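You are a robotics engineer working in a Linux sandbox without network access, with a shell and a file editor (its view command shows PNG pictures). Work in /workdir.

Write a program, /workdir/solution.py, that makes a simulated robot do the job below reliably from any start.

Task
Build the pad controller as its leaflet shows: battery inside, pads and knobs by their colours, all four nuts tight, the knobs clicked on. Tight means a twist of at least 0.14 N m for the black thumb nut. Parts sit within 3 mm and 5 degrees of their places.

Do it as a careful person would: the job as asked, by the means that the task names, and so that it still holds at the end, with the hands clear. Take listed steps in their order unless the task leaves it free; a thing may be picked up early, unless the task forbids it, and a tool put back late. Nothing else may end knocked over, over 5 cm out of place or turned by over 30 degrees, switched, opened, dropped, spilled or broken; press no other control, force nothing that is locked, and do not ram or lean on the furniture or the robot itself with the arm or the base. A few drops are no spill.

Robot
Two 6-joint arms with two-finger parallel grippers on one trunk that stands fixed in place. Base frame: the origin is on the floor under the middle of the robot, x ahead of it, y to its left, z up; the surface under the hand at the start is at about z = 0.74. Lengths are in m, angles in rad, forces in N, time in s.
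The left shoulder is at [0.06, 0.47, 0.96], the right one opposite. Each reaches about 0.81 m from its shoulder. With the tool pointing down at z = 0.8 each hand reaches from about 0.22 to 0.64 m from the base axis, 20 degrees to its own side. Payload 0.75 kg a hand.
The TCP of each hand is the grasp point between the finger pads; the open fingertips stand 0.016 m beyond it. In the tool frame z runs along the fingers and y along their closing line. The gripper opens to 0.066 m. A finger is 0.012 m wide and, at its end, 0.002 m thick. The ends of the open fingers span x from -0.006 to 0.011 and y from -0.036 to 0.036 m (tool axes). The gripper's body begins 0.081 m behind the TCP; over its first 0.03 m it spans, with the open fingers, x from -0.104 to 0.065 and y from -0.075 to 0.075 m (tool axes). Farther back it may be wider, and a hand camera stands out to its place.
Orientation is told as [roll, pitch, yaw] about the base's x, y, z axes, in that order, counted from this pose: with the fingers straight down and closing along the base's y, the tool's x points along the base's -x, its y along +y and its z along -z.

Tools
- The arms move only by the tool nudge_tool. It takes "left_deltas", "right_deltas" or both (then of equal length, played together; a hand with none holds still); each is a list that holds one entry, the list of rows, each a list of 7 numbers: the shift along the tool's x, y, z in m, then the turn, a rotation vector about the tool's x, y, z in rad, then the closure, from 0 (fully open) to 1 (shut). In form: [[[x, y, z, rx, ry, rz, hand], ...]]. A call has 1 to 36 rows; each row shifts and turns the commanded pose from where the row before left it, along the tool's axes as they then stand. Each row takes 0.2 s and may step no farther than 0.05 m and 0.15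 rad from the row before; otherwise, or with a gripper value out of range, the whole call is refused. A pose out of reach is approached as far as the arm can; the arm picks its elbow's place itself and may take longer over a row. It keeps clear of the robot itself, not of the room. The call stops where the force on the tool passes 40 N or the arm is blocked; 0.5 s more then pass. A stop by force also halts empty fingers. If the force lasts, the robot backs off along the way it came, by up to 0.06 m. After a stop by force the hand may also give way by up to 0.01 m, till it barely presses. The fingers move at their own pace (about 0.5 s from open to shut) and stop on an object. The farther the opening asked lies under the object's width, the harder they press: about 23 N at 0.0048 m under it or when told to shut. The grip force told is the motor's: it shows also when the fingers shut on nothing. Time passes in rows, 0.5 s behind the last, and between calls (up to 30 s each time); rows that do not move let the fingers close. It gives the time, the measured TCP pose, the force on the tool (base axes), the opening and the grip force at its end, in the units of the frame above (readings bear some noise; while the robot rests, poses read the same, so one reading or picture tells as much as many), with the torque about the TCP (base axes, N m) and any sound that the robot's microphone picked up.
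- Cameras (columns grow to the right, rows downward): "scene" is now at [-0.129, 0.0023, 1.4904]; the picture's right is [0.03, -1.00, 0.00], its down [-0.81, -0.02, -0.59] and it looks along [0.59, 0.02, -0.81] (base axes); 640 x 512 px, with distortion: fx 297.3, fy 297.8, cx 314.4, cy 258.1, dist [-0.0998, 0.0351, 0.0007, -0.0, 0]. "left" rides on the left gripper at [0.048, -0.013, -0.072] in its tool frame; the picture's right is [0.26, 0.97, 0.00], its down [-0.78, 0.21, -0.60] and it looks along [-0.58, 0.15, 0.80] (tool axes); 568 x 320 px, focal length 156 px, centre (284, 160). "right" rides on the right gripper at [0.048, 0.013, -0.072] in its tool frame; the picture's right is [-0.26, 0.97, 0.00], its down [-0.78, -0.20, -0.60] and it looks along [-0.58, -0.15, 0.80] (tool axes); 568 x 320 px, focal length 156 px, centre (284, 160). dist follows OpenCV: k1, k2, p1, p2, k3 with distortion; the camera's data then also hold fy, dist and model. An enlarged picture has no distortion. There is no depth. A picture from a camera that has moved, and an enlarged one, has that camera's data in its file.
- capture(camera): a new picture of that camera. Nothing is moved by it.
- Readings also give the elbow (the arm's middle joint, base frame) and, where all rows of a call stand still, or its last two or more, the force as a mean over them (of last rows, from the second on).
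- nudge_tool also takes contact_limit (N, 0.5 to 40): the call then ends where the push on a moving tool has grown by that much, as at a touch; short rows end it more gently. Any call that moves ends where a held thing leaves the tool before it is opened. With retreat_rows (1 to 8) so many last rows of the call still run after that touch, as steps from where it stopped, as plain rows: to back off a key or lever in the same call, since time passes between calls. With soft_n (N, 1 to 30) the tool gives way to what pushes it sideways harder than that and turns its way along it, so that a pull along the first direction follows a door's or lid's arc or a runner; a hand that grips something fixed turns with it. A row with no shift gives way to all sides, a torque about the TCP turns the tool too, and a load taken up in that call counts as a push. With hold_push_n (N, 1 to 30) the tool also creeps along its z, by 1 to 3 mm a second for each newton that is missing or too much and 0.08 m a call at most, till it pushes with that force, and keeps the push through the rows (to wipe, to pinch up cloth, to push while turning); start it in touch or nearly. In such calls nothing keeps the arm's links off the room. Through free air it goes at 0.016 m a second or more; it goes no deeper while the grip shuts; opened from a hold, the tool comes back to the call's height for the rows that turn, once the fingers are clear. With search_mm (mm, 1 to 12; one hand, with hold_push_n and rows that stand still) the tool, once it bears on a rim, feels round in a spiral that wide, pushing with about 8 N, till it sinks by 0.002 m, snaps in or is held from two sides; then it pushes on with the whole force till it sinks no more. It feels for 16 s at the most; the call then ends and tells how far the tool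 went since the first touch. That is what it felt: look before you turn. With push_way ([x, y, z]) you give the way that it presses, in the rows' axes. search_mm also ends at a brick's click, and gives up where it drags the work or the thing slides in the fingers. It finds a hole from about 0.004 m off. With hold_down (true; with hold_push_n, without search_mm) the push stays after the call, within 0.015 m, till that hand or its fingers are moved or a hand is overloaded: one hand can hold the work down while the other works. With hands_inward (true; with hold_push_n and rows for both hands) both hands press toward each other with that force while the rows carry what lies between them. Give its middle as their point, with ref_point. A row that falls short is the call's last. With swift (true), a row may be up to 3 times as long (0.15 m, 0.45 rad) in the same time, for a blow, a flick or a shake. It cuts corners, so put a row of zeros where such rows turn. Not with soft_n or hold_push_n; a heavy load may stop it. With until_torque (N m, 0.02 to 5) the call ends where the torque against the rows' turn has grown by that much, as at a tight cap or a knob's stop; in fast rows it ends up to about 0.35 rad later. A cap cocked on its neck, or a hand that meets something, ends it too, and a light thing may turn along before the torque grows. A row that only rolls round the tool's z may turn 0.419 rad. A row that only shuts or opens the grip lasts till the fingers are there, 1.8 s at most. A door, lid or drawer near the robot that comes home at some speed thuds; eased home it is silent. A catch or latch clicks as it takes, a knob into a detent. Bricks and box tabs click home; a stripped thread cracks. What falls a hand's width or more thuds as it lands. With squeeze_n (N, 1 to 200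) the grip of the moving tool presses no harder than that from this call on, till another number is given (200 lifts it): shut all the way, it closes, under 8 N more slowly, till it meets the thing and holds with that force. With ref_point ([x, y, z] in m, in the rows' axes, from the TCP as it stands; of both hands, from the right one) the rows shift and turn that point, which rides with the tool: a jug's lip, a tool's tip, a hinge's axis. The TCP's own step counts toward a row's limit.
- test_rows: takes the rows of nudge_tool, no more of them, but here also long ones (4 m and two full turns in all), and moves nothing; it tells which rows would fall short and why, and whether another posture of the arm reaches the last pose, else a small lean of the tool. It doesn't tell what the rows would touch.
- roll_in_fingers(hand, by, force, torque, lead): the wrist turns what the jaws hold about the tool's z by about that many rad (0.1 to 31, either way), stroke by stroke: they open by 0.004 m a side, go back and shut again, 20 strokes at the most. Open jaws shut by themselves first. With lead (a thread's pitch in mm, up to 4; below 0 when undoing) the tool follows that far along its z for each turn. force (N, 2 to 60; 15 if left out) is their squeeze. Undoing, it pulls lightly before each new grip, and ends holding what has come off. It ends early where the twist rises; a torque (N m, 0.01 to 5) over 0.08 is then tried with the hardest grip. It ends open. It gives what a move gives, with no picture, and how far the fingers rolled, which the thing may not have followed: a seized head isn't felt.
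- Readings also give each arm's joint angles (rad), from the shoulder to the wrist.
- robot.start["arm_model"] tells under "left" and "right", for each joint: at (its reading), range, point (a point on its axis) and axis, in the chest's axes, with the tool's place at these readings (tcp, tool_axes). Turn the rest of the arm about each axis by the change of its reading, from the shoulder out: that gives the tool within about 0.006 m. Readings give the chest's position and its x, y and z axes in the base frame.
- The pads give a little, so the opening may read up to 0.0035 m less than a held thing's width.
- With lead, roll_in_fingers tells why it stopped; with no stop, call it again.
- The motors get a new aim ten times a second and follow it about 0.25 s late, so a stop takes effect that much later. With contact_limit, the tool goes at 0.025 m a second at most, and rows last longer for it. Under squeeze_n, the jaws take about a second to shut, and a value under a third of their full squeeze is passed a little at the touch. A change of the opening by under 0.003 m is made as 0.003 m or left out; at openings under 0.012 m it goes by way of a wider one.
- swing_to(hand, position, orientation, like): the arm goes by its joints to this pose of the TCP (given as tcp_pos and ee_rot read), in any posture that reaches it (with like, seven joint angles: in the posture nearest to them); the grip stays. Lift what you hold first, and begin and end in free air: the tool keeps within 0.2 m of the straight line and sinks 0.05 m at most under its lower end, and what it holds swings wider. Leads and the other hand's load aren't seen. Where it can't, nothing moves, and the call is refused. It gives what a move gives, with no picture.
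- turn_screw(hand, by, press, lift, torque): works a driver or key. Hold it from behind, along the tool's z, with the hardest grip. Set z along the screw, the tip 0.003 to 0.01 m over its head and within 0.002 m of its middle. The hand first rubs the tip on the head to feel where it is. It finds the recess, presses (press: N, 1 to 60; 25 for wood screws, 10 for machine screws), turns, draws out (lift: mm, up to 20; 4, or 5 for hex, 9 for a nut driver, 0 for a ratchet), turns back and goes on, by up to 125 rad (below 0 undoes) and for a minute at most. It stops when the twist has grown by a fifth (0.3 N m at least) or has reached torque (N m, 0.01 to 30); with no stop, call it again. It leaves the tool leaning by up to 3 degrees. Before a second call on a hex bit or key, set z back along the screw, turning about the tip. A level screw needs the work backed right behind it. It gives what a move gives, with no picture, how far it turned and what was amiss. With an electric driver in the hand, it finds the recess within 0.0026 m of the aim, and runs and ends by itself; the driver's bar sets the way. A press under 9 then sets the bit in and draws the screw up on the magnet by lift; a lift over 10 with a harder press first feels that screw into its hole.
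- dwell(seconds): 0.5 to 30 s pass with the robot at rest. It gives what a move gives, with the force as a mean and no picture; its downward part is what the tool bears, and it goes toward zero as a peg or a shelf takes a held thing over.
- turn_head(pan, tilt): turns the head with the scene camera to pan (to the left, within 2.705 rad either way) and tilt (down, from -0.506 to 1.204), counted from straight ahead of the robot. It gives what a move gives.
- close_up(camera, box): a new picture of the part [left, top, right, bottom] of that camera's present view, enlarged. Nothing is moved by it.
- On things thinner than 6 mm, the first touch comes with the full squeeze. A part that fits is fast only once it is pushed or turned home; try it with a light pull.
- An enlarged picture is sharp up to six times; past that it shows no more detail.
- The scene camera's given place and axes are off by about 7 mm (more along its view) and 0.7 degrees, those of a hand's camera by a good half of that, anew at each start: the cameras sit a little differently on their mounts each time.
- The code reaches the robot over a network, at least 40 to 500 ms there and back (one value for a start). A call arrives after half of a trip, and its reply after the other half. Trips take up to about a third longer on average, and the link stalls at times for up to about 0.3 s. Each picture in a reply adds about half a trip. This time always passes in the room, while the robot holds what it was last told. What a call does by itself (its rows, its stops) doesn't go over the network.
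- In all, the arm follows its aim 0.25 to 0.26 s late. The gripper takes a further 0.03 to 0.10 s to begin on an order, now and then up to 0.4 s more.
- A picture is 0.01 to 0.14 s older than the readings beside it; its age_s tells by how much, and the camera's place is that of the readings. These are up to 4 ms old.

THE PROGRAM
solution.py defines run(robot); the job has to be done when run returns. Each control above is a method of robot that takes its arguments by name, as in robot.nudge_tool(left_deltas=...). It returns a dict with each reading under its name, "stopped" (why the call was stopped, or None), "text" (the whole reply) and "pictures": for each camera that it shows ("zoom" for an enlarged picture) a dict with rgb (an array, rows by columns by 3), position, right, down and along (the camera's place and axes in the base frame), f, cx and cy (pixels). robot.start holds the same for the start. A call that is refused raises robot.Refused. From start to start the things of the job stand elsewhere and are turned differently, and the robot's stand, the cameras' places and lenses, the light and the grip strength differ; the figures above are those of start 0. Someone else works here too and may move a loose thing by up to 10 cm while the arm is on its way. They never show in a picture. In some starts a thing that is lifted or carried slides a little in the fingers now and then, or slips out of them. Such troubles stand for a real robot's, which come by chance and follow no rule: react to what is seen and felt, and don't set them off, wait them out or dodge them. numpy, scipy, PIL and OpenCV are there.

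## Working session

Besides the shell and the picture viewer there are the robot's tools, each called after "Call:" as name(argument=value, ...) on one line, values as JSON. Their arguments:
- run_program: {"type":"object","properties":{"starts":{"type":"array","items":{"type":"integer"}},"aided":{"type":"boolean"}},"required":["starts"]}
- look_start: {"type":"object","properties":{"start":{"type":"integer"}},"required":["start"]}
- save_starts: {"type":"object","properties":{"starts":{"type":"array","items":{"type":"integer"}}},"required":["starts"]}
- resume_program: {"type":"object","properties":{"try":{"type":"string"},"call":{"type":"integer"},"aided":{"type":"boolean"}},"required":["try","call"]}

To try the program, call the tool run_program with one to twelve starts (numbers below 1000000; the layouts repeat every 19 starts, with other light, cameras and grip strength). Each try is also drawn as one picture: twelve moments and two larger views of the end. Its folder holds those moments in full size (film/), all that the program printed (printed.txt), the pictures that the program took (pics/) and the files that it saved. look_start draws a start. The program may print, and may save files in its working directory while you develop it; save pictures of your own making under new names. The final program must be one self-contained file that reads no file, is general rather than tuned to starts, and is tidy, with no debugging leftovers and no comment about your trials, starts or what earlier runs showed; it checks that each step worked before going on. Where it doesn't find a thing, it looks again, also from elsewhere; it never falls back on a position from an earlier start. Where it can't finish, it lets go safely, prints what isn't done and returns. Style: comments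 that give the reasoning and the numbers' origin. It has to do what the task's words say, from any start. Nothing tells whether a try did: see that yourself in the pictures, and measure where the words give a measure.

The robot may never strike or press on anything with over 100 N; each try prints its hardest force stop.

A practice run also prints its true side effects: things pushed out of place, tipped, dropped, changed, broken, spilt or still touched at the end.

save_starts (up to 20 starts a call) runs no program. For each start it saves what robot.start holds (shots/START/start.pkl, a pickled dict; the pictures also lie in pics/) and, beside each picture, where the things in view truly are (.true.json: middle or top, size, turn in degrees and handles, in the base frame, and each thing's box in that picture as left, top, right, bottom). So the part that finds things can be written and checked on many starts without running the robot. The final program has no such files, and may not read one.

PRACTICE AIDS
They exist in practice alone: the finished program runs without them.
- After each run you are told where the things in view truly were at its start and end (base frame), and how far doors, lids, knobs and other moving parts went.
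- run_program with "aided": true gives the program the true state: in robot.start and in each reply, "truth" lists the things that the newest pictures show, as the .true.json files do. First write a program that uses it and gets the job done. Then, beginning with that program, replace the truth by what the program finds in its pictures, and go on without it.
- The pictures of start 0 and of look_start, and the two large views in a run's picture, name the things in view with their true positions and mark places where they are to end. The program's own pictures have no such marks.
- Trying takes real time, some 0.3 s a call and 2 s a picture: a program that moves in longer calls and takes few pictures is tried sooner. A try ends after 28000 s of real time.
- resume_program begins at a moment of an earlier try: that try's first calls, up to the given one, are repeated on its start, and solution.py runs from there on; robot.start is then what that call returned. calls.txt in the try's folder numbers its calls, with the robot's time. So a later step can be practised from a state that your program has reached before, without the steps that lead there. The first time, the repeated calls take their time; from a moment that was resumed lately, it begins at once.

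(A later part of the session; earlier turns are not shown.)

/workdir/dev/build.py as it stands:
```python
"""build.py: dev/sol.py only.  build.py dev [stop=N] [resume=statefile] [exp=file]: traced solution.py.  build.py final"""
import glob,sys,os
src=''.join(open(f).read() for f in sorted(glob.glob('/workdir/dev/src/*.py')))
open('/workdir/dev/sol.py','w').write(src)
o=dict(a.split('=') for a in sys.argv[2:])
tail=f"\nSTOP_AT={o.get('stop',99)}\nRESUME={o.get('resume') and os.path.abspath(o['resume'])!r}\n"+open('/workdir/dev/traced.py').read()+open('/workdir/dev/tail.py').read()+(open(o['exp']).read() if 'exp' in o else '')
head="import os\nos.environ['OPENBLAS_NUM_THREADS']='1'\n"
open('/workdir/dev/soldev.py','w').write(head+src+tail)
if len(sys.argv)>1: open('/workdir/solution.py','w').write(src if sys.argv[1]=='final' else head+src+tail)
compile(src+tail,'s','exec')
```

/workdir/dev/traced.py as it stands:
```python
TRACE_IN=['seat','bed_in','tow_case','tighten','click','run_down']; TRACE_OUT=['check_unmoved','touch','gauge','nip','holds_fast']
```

Call:
run_program(starts=[125,142,141,143,144,145,146,147,148,149], aided=true)

```text
start 125: the program ran to its end; ended at 814 s after 707 calls; force stops 0; side effects: none; picture: runs/043_start125/film.png
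truly, at the start (base frame, m): pad controller case middle [0.572, -0.046, 0.765], turned 2.0 degrees; block battery middle [0.419, 0.005, 0.748], turned 72.0 degrees; green circuit board middle [0.514, 0.222, 0.762], turned -77.0 degrees; red drum pad middle [0.477, 0.076, 0.747], turned -90.0 degrees; yellow drum pad middle [0.354, 0.034, 0.747], turned -37.0 degrees; green drum pad middle [0.351, 0.295, 0.747], turned -148.0 degrees; blue drum pad middle [0.538, 0.102, 0.747], turned 23.0 degrees; blue drum pad middle [0.302, 0.248, 0.747], turned -91.0 degrees; red drum pad middle [0.337, 0.165, 0.747], turned -92.0 degrees; yellow drum pad middle [0.39, 0.239, 0.747], turned 120.0 degrees; green drum pad middle [0.345, 0.093, 0.747], turned -110.0 degrees; white face plate middle [0.546, -0.246, 0.759], turned -93.0 degrees; black thumb nut middle [0.384, -0.082, 0.747], turned 2.0 degrees; black thumb nut middle [0.425, -0.108, 0.747], turned 4.0 degrees; black thumb nut middle [0.384, -0.182, 0.747], turned 103.0 degrees; black thumb nut middle [0.33, -0.257, 0.747], turned -135.0 degrees
truly, at the end (base frame, m): pad controller case middle [0.351, -0.042, 0.765], turned 90.0 degrees; block battery middle [0.352, -0.041, 0.756], turned 90.0 degrees; green circuit board middle [0.351, -0.042, 0.779], turned 91.0 degrees; red drum pad middle [0.35, -0.096, 0.777], turned -88.0 degrees; yellow drum pad middle [0.349, -0.06, 0.777], turned 1.0 degrees; green drum pad middle [0.393, 0.013, 0.777], turned -90.0 degrees; blue drum pad middle [0.394, -0.095, 0.777], turned 1.0 degrees; blue drum pad middle [0.349, 0.011, 0.777], turned 1.0 degrees; red drum pad middle [0.393, -0.059, 0.777], turned 1.0 degrees; yellow drum pad middle [0.393, -0.024, 0.777],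 turned 91.0 degrees; green drum pad middle [0.349, -0.025, 0.777], turned -90.0 degrees; white face plate middle [0.35, -0.042, 0.778], turned 90.0 degrees; black thumb nut middle [0.353, -0.313, 0.747], turned -28.0 degrees; black thumb nut middle [0.418, -0.331, 0.747], turned -25.0 degrees; black thumb nut middle [0.384, -0.182, 0.747], turned 103.0 degrees; black thumb nut middle [0.33, -0.257, 0.747], turned -135.0 degrees
Trouble: the nut is not where it was.
Trouble: the left arm stopped in row 11 (left hand): the held thing left the tool.
calls 707 pics 183 real 853 cpu 56

start 142: the program ran to its end; ended at 763 s after 650 calls; force stops 0; side effects: none; picture: runs/043_start142/film.png
truly, at the start (base frame, m): pad controller case middle [0.597, 0.053, 0.765], turned 77.0 degrees; block battery middle [0.396, 0.095, 0.748], turned 79.0 degrees; green circuit board middle [0.511, 0.376, 0.768], turned 84.0 degrees; red drum pad middle [0.381, 0.167, 0.747], turned -96.0 degrees; yellow drum pad middle [0.332, 0.115, 0.747], turned -110.0 degrees; green drum pad middle [0.333, 0.372, 0.747], turned 89.0 degrees; blue drum pad middle [0.438, 0.297, 0.747], turned -68.0 degrees; blue drum pad middle [0.418, 0.231, 0.747], turned -69.0 degrees; red drum pad middle [0.355, 0.259, 0.747], turned -108.0 degrees; green drum pad middle [0.508, 0.233, 0.747], turned -113.0 degrees; white face plate middle [0.621, -0.221, 0.759], turned -72.0 degrees; black thumb nut middle [0.463, -0.02, 0.747], turned 145.0 degrees; black thumb nut middle [0.441, 0.037, 0.747], turned 64.0 degrees; black thumb nut middle [0.39, -0.044, 0.747], turned 108.0 degrees; black thumb nut middle [0.467, -0.188, 0.747], turned -4.0 degrees; small orange knob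 middle [0.441, 0.126, 0.748], turned -47.0 degrees
truly, at the end (base frame, m): pad controller case middle [0.393, -0.025, 0.765], turned 90.0 degrees; block battery middle [0.393, -0.024, 0.756], turned 91.0 degrees; green circuit board middle [0.393, -0.024, 0.779], turned 90.0 degrees; red drum pad middle [0.391, -0.078, 0.777], turned 91.0 degrees; yellow drum pad middle [0.391, -0.042, 0.777], turned -90.0 degrees; green drum pad middle [0.434, 0.03, 0.777], turned -180.0 degrees; blue drum pad middle [0.39, 0.03, 0.777], turned -89.0 degrees; blue drum pad middle [0.435, -0.078, 0.777], turned 0.0 degrees; red drum pad middle [0.435, -0.042, 0.777], turned 90.0 degrees; yellow drum pad middle [0.435, -0.006, 0.777], turned -91.0 degrees; green drum pad middle [0.391, -0.007, 0.777], turned -90.0 degrees; white face plate middle [0.392, -0.024, 0.778], turned 90.0 degrees; black thumb nut middle [0.463, -0.25, 0.747], turned 174.0 degrees; black thumb nut middle [0.403, -0.292, 0.747], turned -25.0 degrees; black thumb nut middle [0.4, -0.174, 0.747], turned 108.0 degrees; black thumb nut middle [0.467, -0.188, 0.747], turned -4.0 degrees
Trouble: the battery is not where it was.
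Trouble: the fingers closed to 0 mm on the plate.
calls 650 pics 180 real 805 cpu 47

start 141: the program ran to its end; ended at 1009 s after 707 calls; force stops 0; side effects: none; picture: runs/043_start141/film.png
truly, at the start (base frame, m): pad controller case middle [0.615, -0.068, 0.765], turned -75.0 degrees; block battery middle [0.465, -0.092, 0.748], turned 89.0 degrees; green circuit board middle [0.517, 0.274, 0.761], turned 176.0 degrees; red drum pad middle [0.485, 0.132, 0.747], turned 12.0 degrees; yellow drum pad middle [0.384, 0.0, 0.747], turned -91.0 degrees; green drum pad middle [0.372, 0.173, 0.747], turned -108.0 degrees; blue drum pad middle [0.421, 0.051, 0.747], turned -43.0 degrees; blue drum pad middle [0.332, 0.024, 0.747], turned 152.0 degrees; red drum pad middle [0.436, 0.13, 0.747], turned -66.0 degrees; yellow drum pad middle [0.542, 0.227, 0.748], turned -138.0 degrees; green drum pad middle [0.486, 0.008, 0.747], turned 178.0 degrees; white face plate middle [0.624, -0.311, 0.759], turned -79.0 degrees; black thumb nut middle [0.458, -0.15, 0.747], turned 99.0 degrees; black thumb nut middle [0.408, -0.143, 0.747], turned 99.0 degrees; black thumb nut middle [0.458, -0.201, 0.747], turned -1.0 degrees; black thumb nut middle [0.485, -0.37, 0.747], turned 67.0 degrees
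truly, at the end (base frame, m): pad controller case middle [0.395, -0.011, 0.765], turned 91.0 degrees; block battery middle [0.396, -0.011, 0.756], turned 91.0 degrees; green circuit board middle [0.395, -0.012, 0.779], turned 91.0 degrees; red drum pad middle [0.437, -0.029, 0.777], turned 2.0 degrees; yellow drum pad middle [0.394, -0.03, 0.777], turned 1.0 degrees; green drum pad middle [0.393, 0.006, 0.777], turned -89.0 degrees; blue drum pad middle [0.438, -0.065, 0.777], turned 92.0 degrees; blue drum pad middle [0.392, 0.042, 0.777], turned -89.0 degrees; red drum pad middle [0.394, -0.066, 0.777], turned 1.0 degrees; yellow drum pad middle [0.436, 0.008, 0.777], turned -179.0 degrees; green drum pad middle [0.436, 0.043, 0.777], turned -89.0 degrees; white face plate middle [0.394, -0.012, 0.778], turned 91.0 degrees; black thumb nut middle [0.458, -0.15, 0.747], turned 99.0 degrees; black thumb nut middle [0.408, -0.143, 0.747], turned 99.0 degrees; black thumb nut middle [0.458, -0.201, 0.747], turned -1.0 degrees; black thumb nut middle [0.485, -0.37, 0.747], turned 67.0 degrees
Trouble: the right arm stopped in row 3 (right hand): the arm was blocked.
Trouble: the right arm stopped in row 6 (right hand): the arm was blocked.
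Trouble: the right arm stopped in row 7 (right hand): the arm was blocked.
Trouble: the right arm stopped in row 17 (right hand): the held thing left the tool.
calls 707 pics 185 real 988 cpu 62

start 143: the program ran to its end; ended at 667 s after 568 calls; force stops 0; side effects: none; picture: runs/043_start143/film.png
truly, at the start (base frame, m): pad controller case middle [0.54, -0.005, 0.765], turned -90.0 degrees; block battery middle [0.403, 0.014, 0.748], turned 25.0 degrees; green circuit board middle [0.458, 0.227, 0.768], turned -179.0 degrees; red drum pad middle [0.345, 0.186, 0.747], turned -63.0 degrees; yellow drum pad middle [0.355, 0.123, 0.747], turned 61.0 degrees; green drum pad middle [0.291, 0.323, 0.747], turned 44.0 degrees; blue drum pad middle [0.289, 0.129, 0.747], turned -88.0 degrees; red drum pad middle [0.298, 0.266, 0.747], turned 140.0 degrees; yellow drum pad middle [0.363, 0.348, 0.747], turned -48.0 degrees; white face plate middle [0.564, -0.244, 0.759], turned -99.0 degrees; black thumb nut middle [0.364, -0.095, 0.747], turned 5.0 degrees; black thumb nut middle [0.367, -0.054, 0.747], turned 91.0 degrees; black thumb nut middle [0.359, -0.163, 0.747], turned 132.0 degrees; black thumb nut middle [0.392, -0.208, 0.747], turned -51.0 degrees; small orange knob middle [0.335, 0.023, 0.748], turned 71.0 degrees; small black knob middle [0.322, -0.272, 0.748], turned 100.0 degrees
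truly, at the end (base frame, m): pad controller case middle [0.348, -0.027, 0.765], turned -90.0 degrees; block battery middle [0.347, -0.027, 0.756], turned -89.0 degrees; green circuit board middle [0.347, -0.027, 0.779], turned -89.0 degrees; red drum pad middle [0.304, -0.009, 0.777], turned -90.0 degrees; yellow drum pad middle [0.305, -0.045, 0.777], turned 91.0 degrees; green drum pad middle [0.349, -0.045, 0.777], turned -179.0 degrees; blue drum pad middle [0.304, 0.027, 0.777], turned -89.0 degrees; blue drum pad middle [0.35, -0.081, 0.777], turned 2.0 degrees; red drum pad middle [0.348, 0.028, 0.777], turned -90.0 degrees; yellow drum pad middle [0.349, -0.009, 0.777], turned 91.0 degrees; green drum pad middle [0.306, -0.082, 0.777], turned -178.0 degrees; white face plate middle [0.347, -0.027, 0.778], turned -89.0 degrees; black thumb nut middle [0.441, -0.259, 0.747], turned -25.0 degrees; black thumb nut middle [0.321, -0.219, 0.747], turned 91.0 degrees; black thumb nut middle [0.359, -0.163, 0.747], turned 132.0 degrees; black thumb nut middle [0.392, -0.208, 0.747], turned -51.0 degrees
Trouble: the red pad is not where it was.
calls 568 pics 161 real 696 cpu 41

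start 144: the program ran to its end; ended at 758 s after 605 calls; force stops 0; side effects: none; picture: runs/043_start144/film.png
truly, at the start (base frame, m): pad controller case middle [0.572, -0.046, 0.765], turned 2.0 degrees; block battery middle [0.419, 0.005, 0.748], turned 72.0 degrees; green circuit board middle [0.514, 0.222, 0.762], turned -77.0 degrees; red drum pad middle [0.477, 0.076, 0.747], turned -90.0 degrees; yellow drum pad middle [0.354, 0.034, 0.747], turned -37.0 degrees; green drum pad middle [0.351, 0.295, 0.747], turned -148.0 degrees; blue drum pad middle [0.538, 0.102, 0.747], turned 23.0 degrees; blue drum pad middle [0.302, 0.248, 0.747], turned -91.0 degrees; red drum pad middle [0.337, 0.165, 0.747], turned -92.0 degrees; yellow drum pad middle [0.39, 0.239, 0.747], turned 120.0 degrees; green drum pad middle [0.345, 0.093, 0.747], turned -110.0 degrees; white face plate middle [0.546, -0.246, 0.759], turned -93.0 degrees; black thumb nut middle [0.384, -0.082, 0.747], turned 2.0 degrees; black thumb nut middle [0.425, -0.108, 0.747], turned 4.0 degrees; black thumb nut middle [0.384, -0.182, 0.747], turned 103.0 degrees; black thumb nut middle [0.33, -0.257, 0.747], turned -135.0 degrees
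truly, at the end (base frame, m): pad controller case middle [0.342, 0.028, 0.765], turned 89.0 degrees; block battery middle [0.342, 0.027, 0.756], turned 89.0 degrees; green circuit board middle [0.341, 0.027, 0.779], turned 89.0 degrees; red drum pad middle [0.339, -0.026, 0.777], turned -91.0 degrees; yellow drum pad middle [0.339, 0.009, 0.777], turned 1.0 degrees; green drum pad middle [0.384, 0.081, 0.777], turned -179.0 degrees; blue drum pad middle [0.383, -0.027, 0.777], turned 1.0 degrees; blue drum pad middle [0.34, 0.081, 0.777], turned -91.0 degrees; red drum pad middle [0.383, 0.009, 0.777], turned -91.0 degrees; yellow drum pad middle [0.383, 0.045, 0.777], turned 89.0 degrees; green drum pad middle [0.34, 0.045, 0.777], turned -90.0 degrees; white face plate middle [0.342, 0.028, 0.778], turned 89.0 degrees; black thumb nut middle [0.375, -0.12, 0.747], turned 2.0 degrees; black thumb nut middle [0.425, -0.108, 0.747], turned 4.0 degrees; black thumb nut middle [0.384, -0.182, 0.747], turned 103.0 degrees; black thumb nut middle [0.33, -0.257, 0.747], turned -135.0 degrees
calls 605 pics 156 real 778 cpu 36

start 145: the program ran to its end; ended at 1221 s after 1075 calls; force stops 0; side effects: none; picture: runs/043_start145/film.png
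truly, at the start (base frame, m): pad controller case middle [0.552, -0.002, 0.765], turned -90.0 degrees; block battery middle [0.357, 0.074, 0.748], turned -161.0 degrees; green circuit board middle [0.374, 0.375, 0.762], turned 87.0 degrees; red drum pad middle [0.462, 0.187, 0.747], turned 165.0 degrees; yellow drum pad middle [0.334, 0.242, 0.747], turned 81.0 degrees; blue drum pad middle [0.444, 0.235, 0.747], turned -84.0 degrees; blue drum pad middle [0.371, 0.187, 0.747], turned -163.0 degrees; red drum pad middle [0.315, 0.178, 0.747], turned 82.0 degrees; green drum pad middle [0.433, 0.05, 0.747], turned 21.0 degrees; white face plate middle [0.575, -0.258, 0.759], turned -95.0 degrees; black thumb nut middle [0.345, -0.123, 0.747], turned -49.0 degrees; black thumb nut middle [0.357, -0.019, 0.747], turned 73.0 degrees; black thumb nut middle [0.443, -0.161, 0.747], turned -22.0 degrees; black thumb nut middle [0.397, -0.239, 0.747], turned -83.0 degrees; small orange knob middle [0.431, -0.03, 0.748], turned -65.0 degrees; small black knob middle [0.361, -0.335, 0.748], turned -145.0 degrees
truly, at the end (base frame, m): pad controller case middle [0.379, -0.028, 0.765], turned 110.0 degrees; block battery middle [0.38, -0.027, 0.756], turned 110.0 degrees; green circuit board middle [0.379, -0.028, 0.779], turned 110.0 degrees; red drum pad middle [0.425, -0.03, 0.777], turned -160.0 degrees; yellow drum pad middle [0.384, -0.045, 0.777], turned -70.0 degrees; green drum pad middle [0.4, 0.037, 0.777], turned -69.0 degrees; blue drum pad middle [0.358, 0.022, 0.777], turned -70.0 degrees; blue drum pad middle [0.437, -0.064, 0.777], turned -71.0 degrees; red drum pad middle [0.396, -0.079, 0.777], turned -160.0 degrees; yellow drum pad middle [0.412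, 0.004, 0.777], turned -160.0 degrees; green drum pad middle [0.371, -0.012, 0.777], turned 20.0 degrees; white face plate middle [0.379, -0.028, 0.778], turned 110.0 degrees; black thumb nut middle [0.453, -0.278, 0.747], turned -76.0 degrees; black thumb nut middle [0.327, 0.122, 0.747], turned 133.0 degrees; black thumb nut middle [0.443, -0.161, 0.747], turned -22.0 degrees; black thumb nut middle [0.397, -0.239, 0.747], turned -83.0 degrees
Trouble: the battery doesn't go in.
Trouble: the case is not where it was.
calls 1075 pics 283 real 1273 cpu 93

start 146: the program ran to its end; ended at 892 s after 567 calls; force stops 0; side effects: none; picture: runs/043_start146/film.png
truly, at the start (base frame, m): pad controller case middle [0.583, 0.031, 0.765], turned 90.0 degrees; block battery middle [0.397, 0.059, 0.748], turned -142.0 degrees; green circuit board middle [0.637, 0.282, 0.769], turned -142.0 degrees; red drum pad middle [0.386, 0.158, 0.747], turned -104.0 degrees; yellow drum pad middle [0.335, -0.01, 0.747], turned -72.0 degrees; green drum pad middle [0.335, 0.327, 0.747], turned -107.0 degrees; blue drum pad middle [0.396, 0.209, 0.747], turned 159.0 degrees; blue drum pad middle [0.336, 0.154, 0.747], turned -5.0 degrees; red drum pad middle [0.333, 0.226, 0.747], turned -23.0 degrees; yellow drum pad middle [0.449, 0.289, 0.747], turned -109.0 degrees; green drum pad middle [0.402, -0.004, 0.747], turned -151.0 degrees; white face plate middle [0.601, -0.278, 0.759], turned -95.0 degrees; black thumb nut middle [0.472, -0.028, 0.747], turned 166.0 degrees; black thumb nut middle [0.392, -0.125, 0.747], turned -151.0 degrees; black thumb nut middle [0.297, -0.096, 0.747], turned -167.0 degrees; black thumb nut middle [0.482, -0.252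, 0.747], turned -28.0 degrees
truly, at the end (base frame, m): pad controller case middle [0.338, 0.005, 0.765], turned 89.0 degrees; block battery middle [0.339, 0.006, 0.756], turned 90.0 degrees; green circuit board middle [0.337, 0.005, 0.779], turned 90.0 degrees; red drum pad middle [0.335, -0.049, 0.777], turned -90.0 degrees; yellow drum pad middle [0.335, -0.013, 0.777], turned -90.0 degrees; green drum pad middle [0.38, 0.06, 0.777], turned -1.0 degrees; blue drum pad middle [0.336, 0.06, 0.777], turned 179.0 degrees; blue drum pad middle [0.379, -0.049, 0.777], turned 89.0 degrees; red drum pad middle [0.38, -0.013, 0.777], turned -91.0 degrees; yellow drum pad middle [0.379, 0.023, 0.777], turned 179.0 degrees; green drum pad middle [0.336, 0.024, 0.777], turned 180.0 degrees; white face plate middle [0.338, 0.005, 0.778], turned 89.0 degrees; black thumb nut middle [0.472, -0.028, 0.747], turned 166.0 degrees; black thumb nut middle [0.37, -0.106, 0.75], turned -97.0 degrees; black thumb nut middle [0.404, -0.182, 0.747], turned 164.0 degrees; black thumb nut middle [0.482, -0.252, 0.747], turned -28.0 degrees
Trouble: the battery is not where it was.
Trouble: the right arm stopped in row 17 (right hand): the held thing left the tool.
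calls 567 pics 166 real 865 cpu 48

start 147: the program ran to its end; ended at 683 s after 536 calls; force stops 0; side effects: none; picture: runs/043_start147/film.png
truly, at the start (base frame, m): pad controller case middle [0.572, 0.012, 0.765], turned -90.0 degrees; block battery middle [0.432, -0.003, 0.748], turned 102.0 degrees; green circuit board middle [0.568, 0.338, 0.761], turned 20.0 degrees; red drum pad middle [0.423, 0.163, 0.747], turned 10.0 degrees; yellow drum pad middle [0.319, 0.153, 0.747], turned -126.0 degrees; green drum pad middle [0.281, 0.341, 0.747], turned 79.0 degrees; blue drum pad middle [0.448, 0.117, 0.747], turned 100.0 degrees; blue drum pad middle [0.285, 0.239, 0.747], turned 85.0 degrees; red drum pad middle [0.356, 0.226, 0.747], turned -116.0 degrees; yellow drum pad middle [0.372, 0.314, 0.747], turned -92.0 degrees; green drum pad middle [0.455, 0.057, 0.747], turned 166.0 degrees; white face plate middle [0.577, -0.26, 0.759], turned -86.0 degrees; black thumb nut middle [0.459, -0.072, 0.747], turned -30.0 degrees; black thumb nut middle [0.414, -0.091, 0.747], turned 39.0 degrees; black thumb nut middle [0.38, -0.194, 0.747], turned 154.0 degrees; black thumb nut middle [0.423, -0.339, 0.747], turned 29.0 degrees
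truly, at the end (base frame, m): pad controller case middle [0.36, 0.009, 0.765], turned -179.0 degrees; block battery middle [0.359, 0.01, 0.756], turned -179.0 degrees; green circuit board middle [0.36, 0.009, 0.779], turned -179.0 degrees; red drum pad middle [0.414, 0.008, 0.777], turned 2.0 degrees; yellow drum pad middle [0.378, 0.007, 0.777], turned -179.0 degrees; green drum pad middle [0.306, 0.05, 0.777], turned -90.0 degrees; blue drum pad middle [0.306, 0.007, 0.777], turned 1.0 degrees; blue drum pad middle [0.413, 0.052, 0.777], turned 0.0 degrees; red drum pad middle [0.377, 0.052, 0.777], turned -89.0 degrees; yellow drum pad middle [0.341, 0.051, 0.777], turned -89.0 degrees; green drum pad middle [0.342, 0.007, 0.777], turned -179.0 degrees; white face plate middle [0.36, 0.009, 0.778], turned -179.0 degrees; black thumb nut middle [0.367, -0.139, 0.747], turned -61.0 degrees; black thumb nut middle [0.414, -0.091, 0.747], turned 39.0 degrees; black thumb nut middle [0.38, -0.194, 0.747], turned 154.0 degrees; black thumb nut middle [0.423, -0.339, 0.747], turned 29.0 degrees
calls 536 pics 149 real 698 cpu 36

start 148: the program ran to its end; ended at 861 s after 666 calls; force stops 0; side effects: none; picture: runs/043_start148/film.png
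truly, at the start (base frame, m): pad controller case middle [0.494, 0.006, 0.765], turned 2.0 degrees; block battery middle [0.347, -0.093, 0.748], turned -98.0 degrees; green circuit board middle [0.517, 0.316, 0.751], turned 64.0 degrees; red drum pad middle [0.445, 0.157, 0.747], turned -168.0 degrees; yellow drum pad middle [0.321, -0.021, 0.747], turned -113.0 degrees; green drum pad middle [0.333, 0.266, 0.747], turned 44.0 degrees; blue drum pad middle [0.373, 0.203, 0.747], turned 177.0 degrees; blue drum pad middle [0.323, 0.112, 0.747], turned -66.0 degrees; red drum pad middle [0.32, 0.198, 0.747], turned -112.0 degrees; yellow drum pad middle [0.388, 0.251, 0.747], turned -90.0 degrees; green drum pad middle [0.32, 0.05, 0.747], turned -134.0 degrees; white face plate middle [0.575, -0.285, 0.759], turned -77.0 degrees; black thumb nut middle [0.505, -0.138, 0.747], turned -96.0 degrees; black thumb nut middle [0.442, -0.104, 0.747], turned -48.0 degrees; black thumb nut middle [0.418, -0.163, 0.747], turned 65.0 degrees; black thumb nut middle [0.317, -0.273, 0.747], turned -96.0 degrees
truly, at the end (base frame, m): pad controller case middle [0.373, -0.025, 0.765], turned 101.0 degrees; block battery middle [0.373, -0.023, 0.756], turned 101.0 degrees; green circuit board middle [0.373, -0.025, 0.779], turned 101.0 degrees; red drum pad middle [0.382, -0.078, 0.777], turned 100.0 degrees; yellow drum pad middle [0.375, -0.043, 0.777], turned -169.0 degrees; green drum pad middle [0.404, 0.036, 0.777], turned -169.0 degrees; blue drum pad middle [0.361, 0.028, 0.777], turned -169.0 degrees; blue drum pad middle [0.425, -0.07, 0.777], turned 12.0 degrees; red drum pad middle [0.418, -0.034, 0.777], turned 101.0 degrees; yellow drum pad middle [0.411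, 0.0, 0.777], turned 11.0 degrees; green drum pad middle [0.368, -0.008, 0.777], turned -169.0 degrees; white face plate middle [0.373, -0.026, 0.778], turned 101.0 degrees; black thumb nut middle [0.505, -0.138, 0.747], turned -96.0 degrees; black thumb nut middle [0.434, -0.224, 0.747], turned -47.0 degrees; black thumb nut middle [0.418, -0.163, 0.747], turned 65.0 degrees; black thumb nut middle [0.317, -0.273, 0.747], turned -96.0 degrees
calls 666 pics 166 real 859 cpu 42

start 149: the program ran to its end; ended at 663 s after 575 calls; force stops 0; side effects: none; picture: runs/043_start149/film.png
truly, at the start (base frame, m): pad controller case middle [0.585, 0.036, 0.765], turned -79.0 degrees; block battery middle [0.375, 0.16, 0.748], turned 118.0 degrees; green circuit board middle [0.556, 0.323, 0.768], turned 139.0 degrees; red drum pad middle [0.46, 0.159, 0.747], turned 157.0 degrees; yellow drum pad middle [0.29, 0.082, 0.747], turned 174.0 degrees; green drum pad middle [0.284, 0.345, 0.747], turned 115.0 degrees; blue drum pad middle [0.388, 0.243, 0.747], turned 141.0 degrees; blue drum pad middle [0.368, 0.093, 0.747], turned -147.0 degrees; red drum pad middle [0.283, 0.203, 0.747], turned -88.0 degrees; yellow drum pad middle [0.318, 0.271, 0.747], turned 121.0 degrees; green drum pad middle [0.458, 0.053, 0.747], turned -156.0 degrees; white face plate middle [0.599, -0.262, 0.759], turned -91.0 degrees; black thumb nut middle [0.419, -0.029, 0.747], turned -4.0 degrees; black thumb nut middle [0.486, -0.207, 0.747], turned -17.0 degrees; black thumb nut middle [0.381, -0.1, 0.747], turned 108.0 degrees; black thumb nut middle [0.409, -0.201, 0.747], turned -63.0 degrees
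truly, at the end (base frame, m): pad controller case middle [0.36, 0.007, 0.765], turned 180.0 degrees; block battery middle [0.358, 0.007, 0.756], turned 180.0 degrees; green circuit board middle [0.36, 0.006, 0.779], turned 180.0 degrees; red drum pad middle [0.414, 0.004, 0.777], turned 180.0 degrees; yellow drum pad middle [0.343, 0.047, 0.777], turned 90.0 degrees; green drum pad middle [0.306, 0.047, 0.777], turned 0.0 degrees; blue drum pad middle [0.414, 0.048, 0.777], turned 89.0 degrees; blue drum pad middle [0.306, 0.003, 0.777], turned 180.0 degrees; red drum pad middle [0.379, 0.047, 0.777], turned 0.0 degrees; yellow drum pad middle [0.378, 0.004, 0.777], turned 180.0 degrees; green drum pad middle [0.342, 0.003, 0.777], turned -180.0 degrees; white face plate middle [0.36, 0.006, 0.778], turned 180.0 degrees; black thumb nut middle [0.417, 0.184, 0.747], turned 55.0 degrees; black thumb nut middle [0.486, -0.207, 0.747], turned -17.0 degrees; black thumb nut middle [0.381, -0.1, 0.747], turned 108.0 degrees; black thumb nut middle [0.409, -0.201, 0.747], turned -63.0 degrees
calls 575 pics 156 real 713 cpu 37
```

```bash
cd /workdir && python dev/build.py final && wc solution.py && ls runs | tail -12
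```

```text
  2356  14886 119012 solution.py
042_start155
042_start156
043_start125
043_start141
043_start142
043_start143
043_start144
043_start145
043_start146
043_start147
043_start148
043_start149
```

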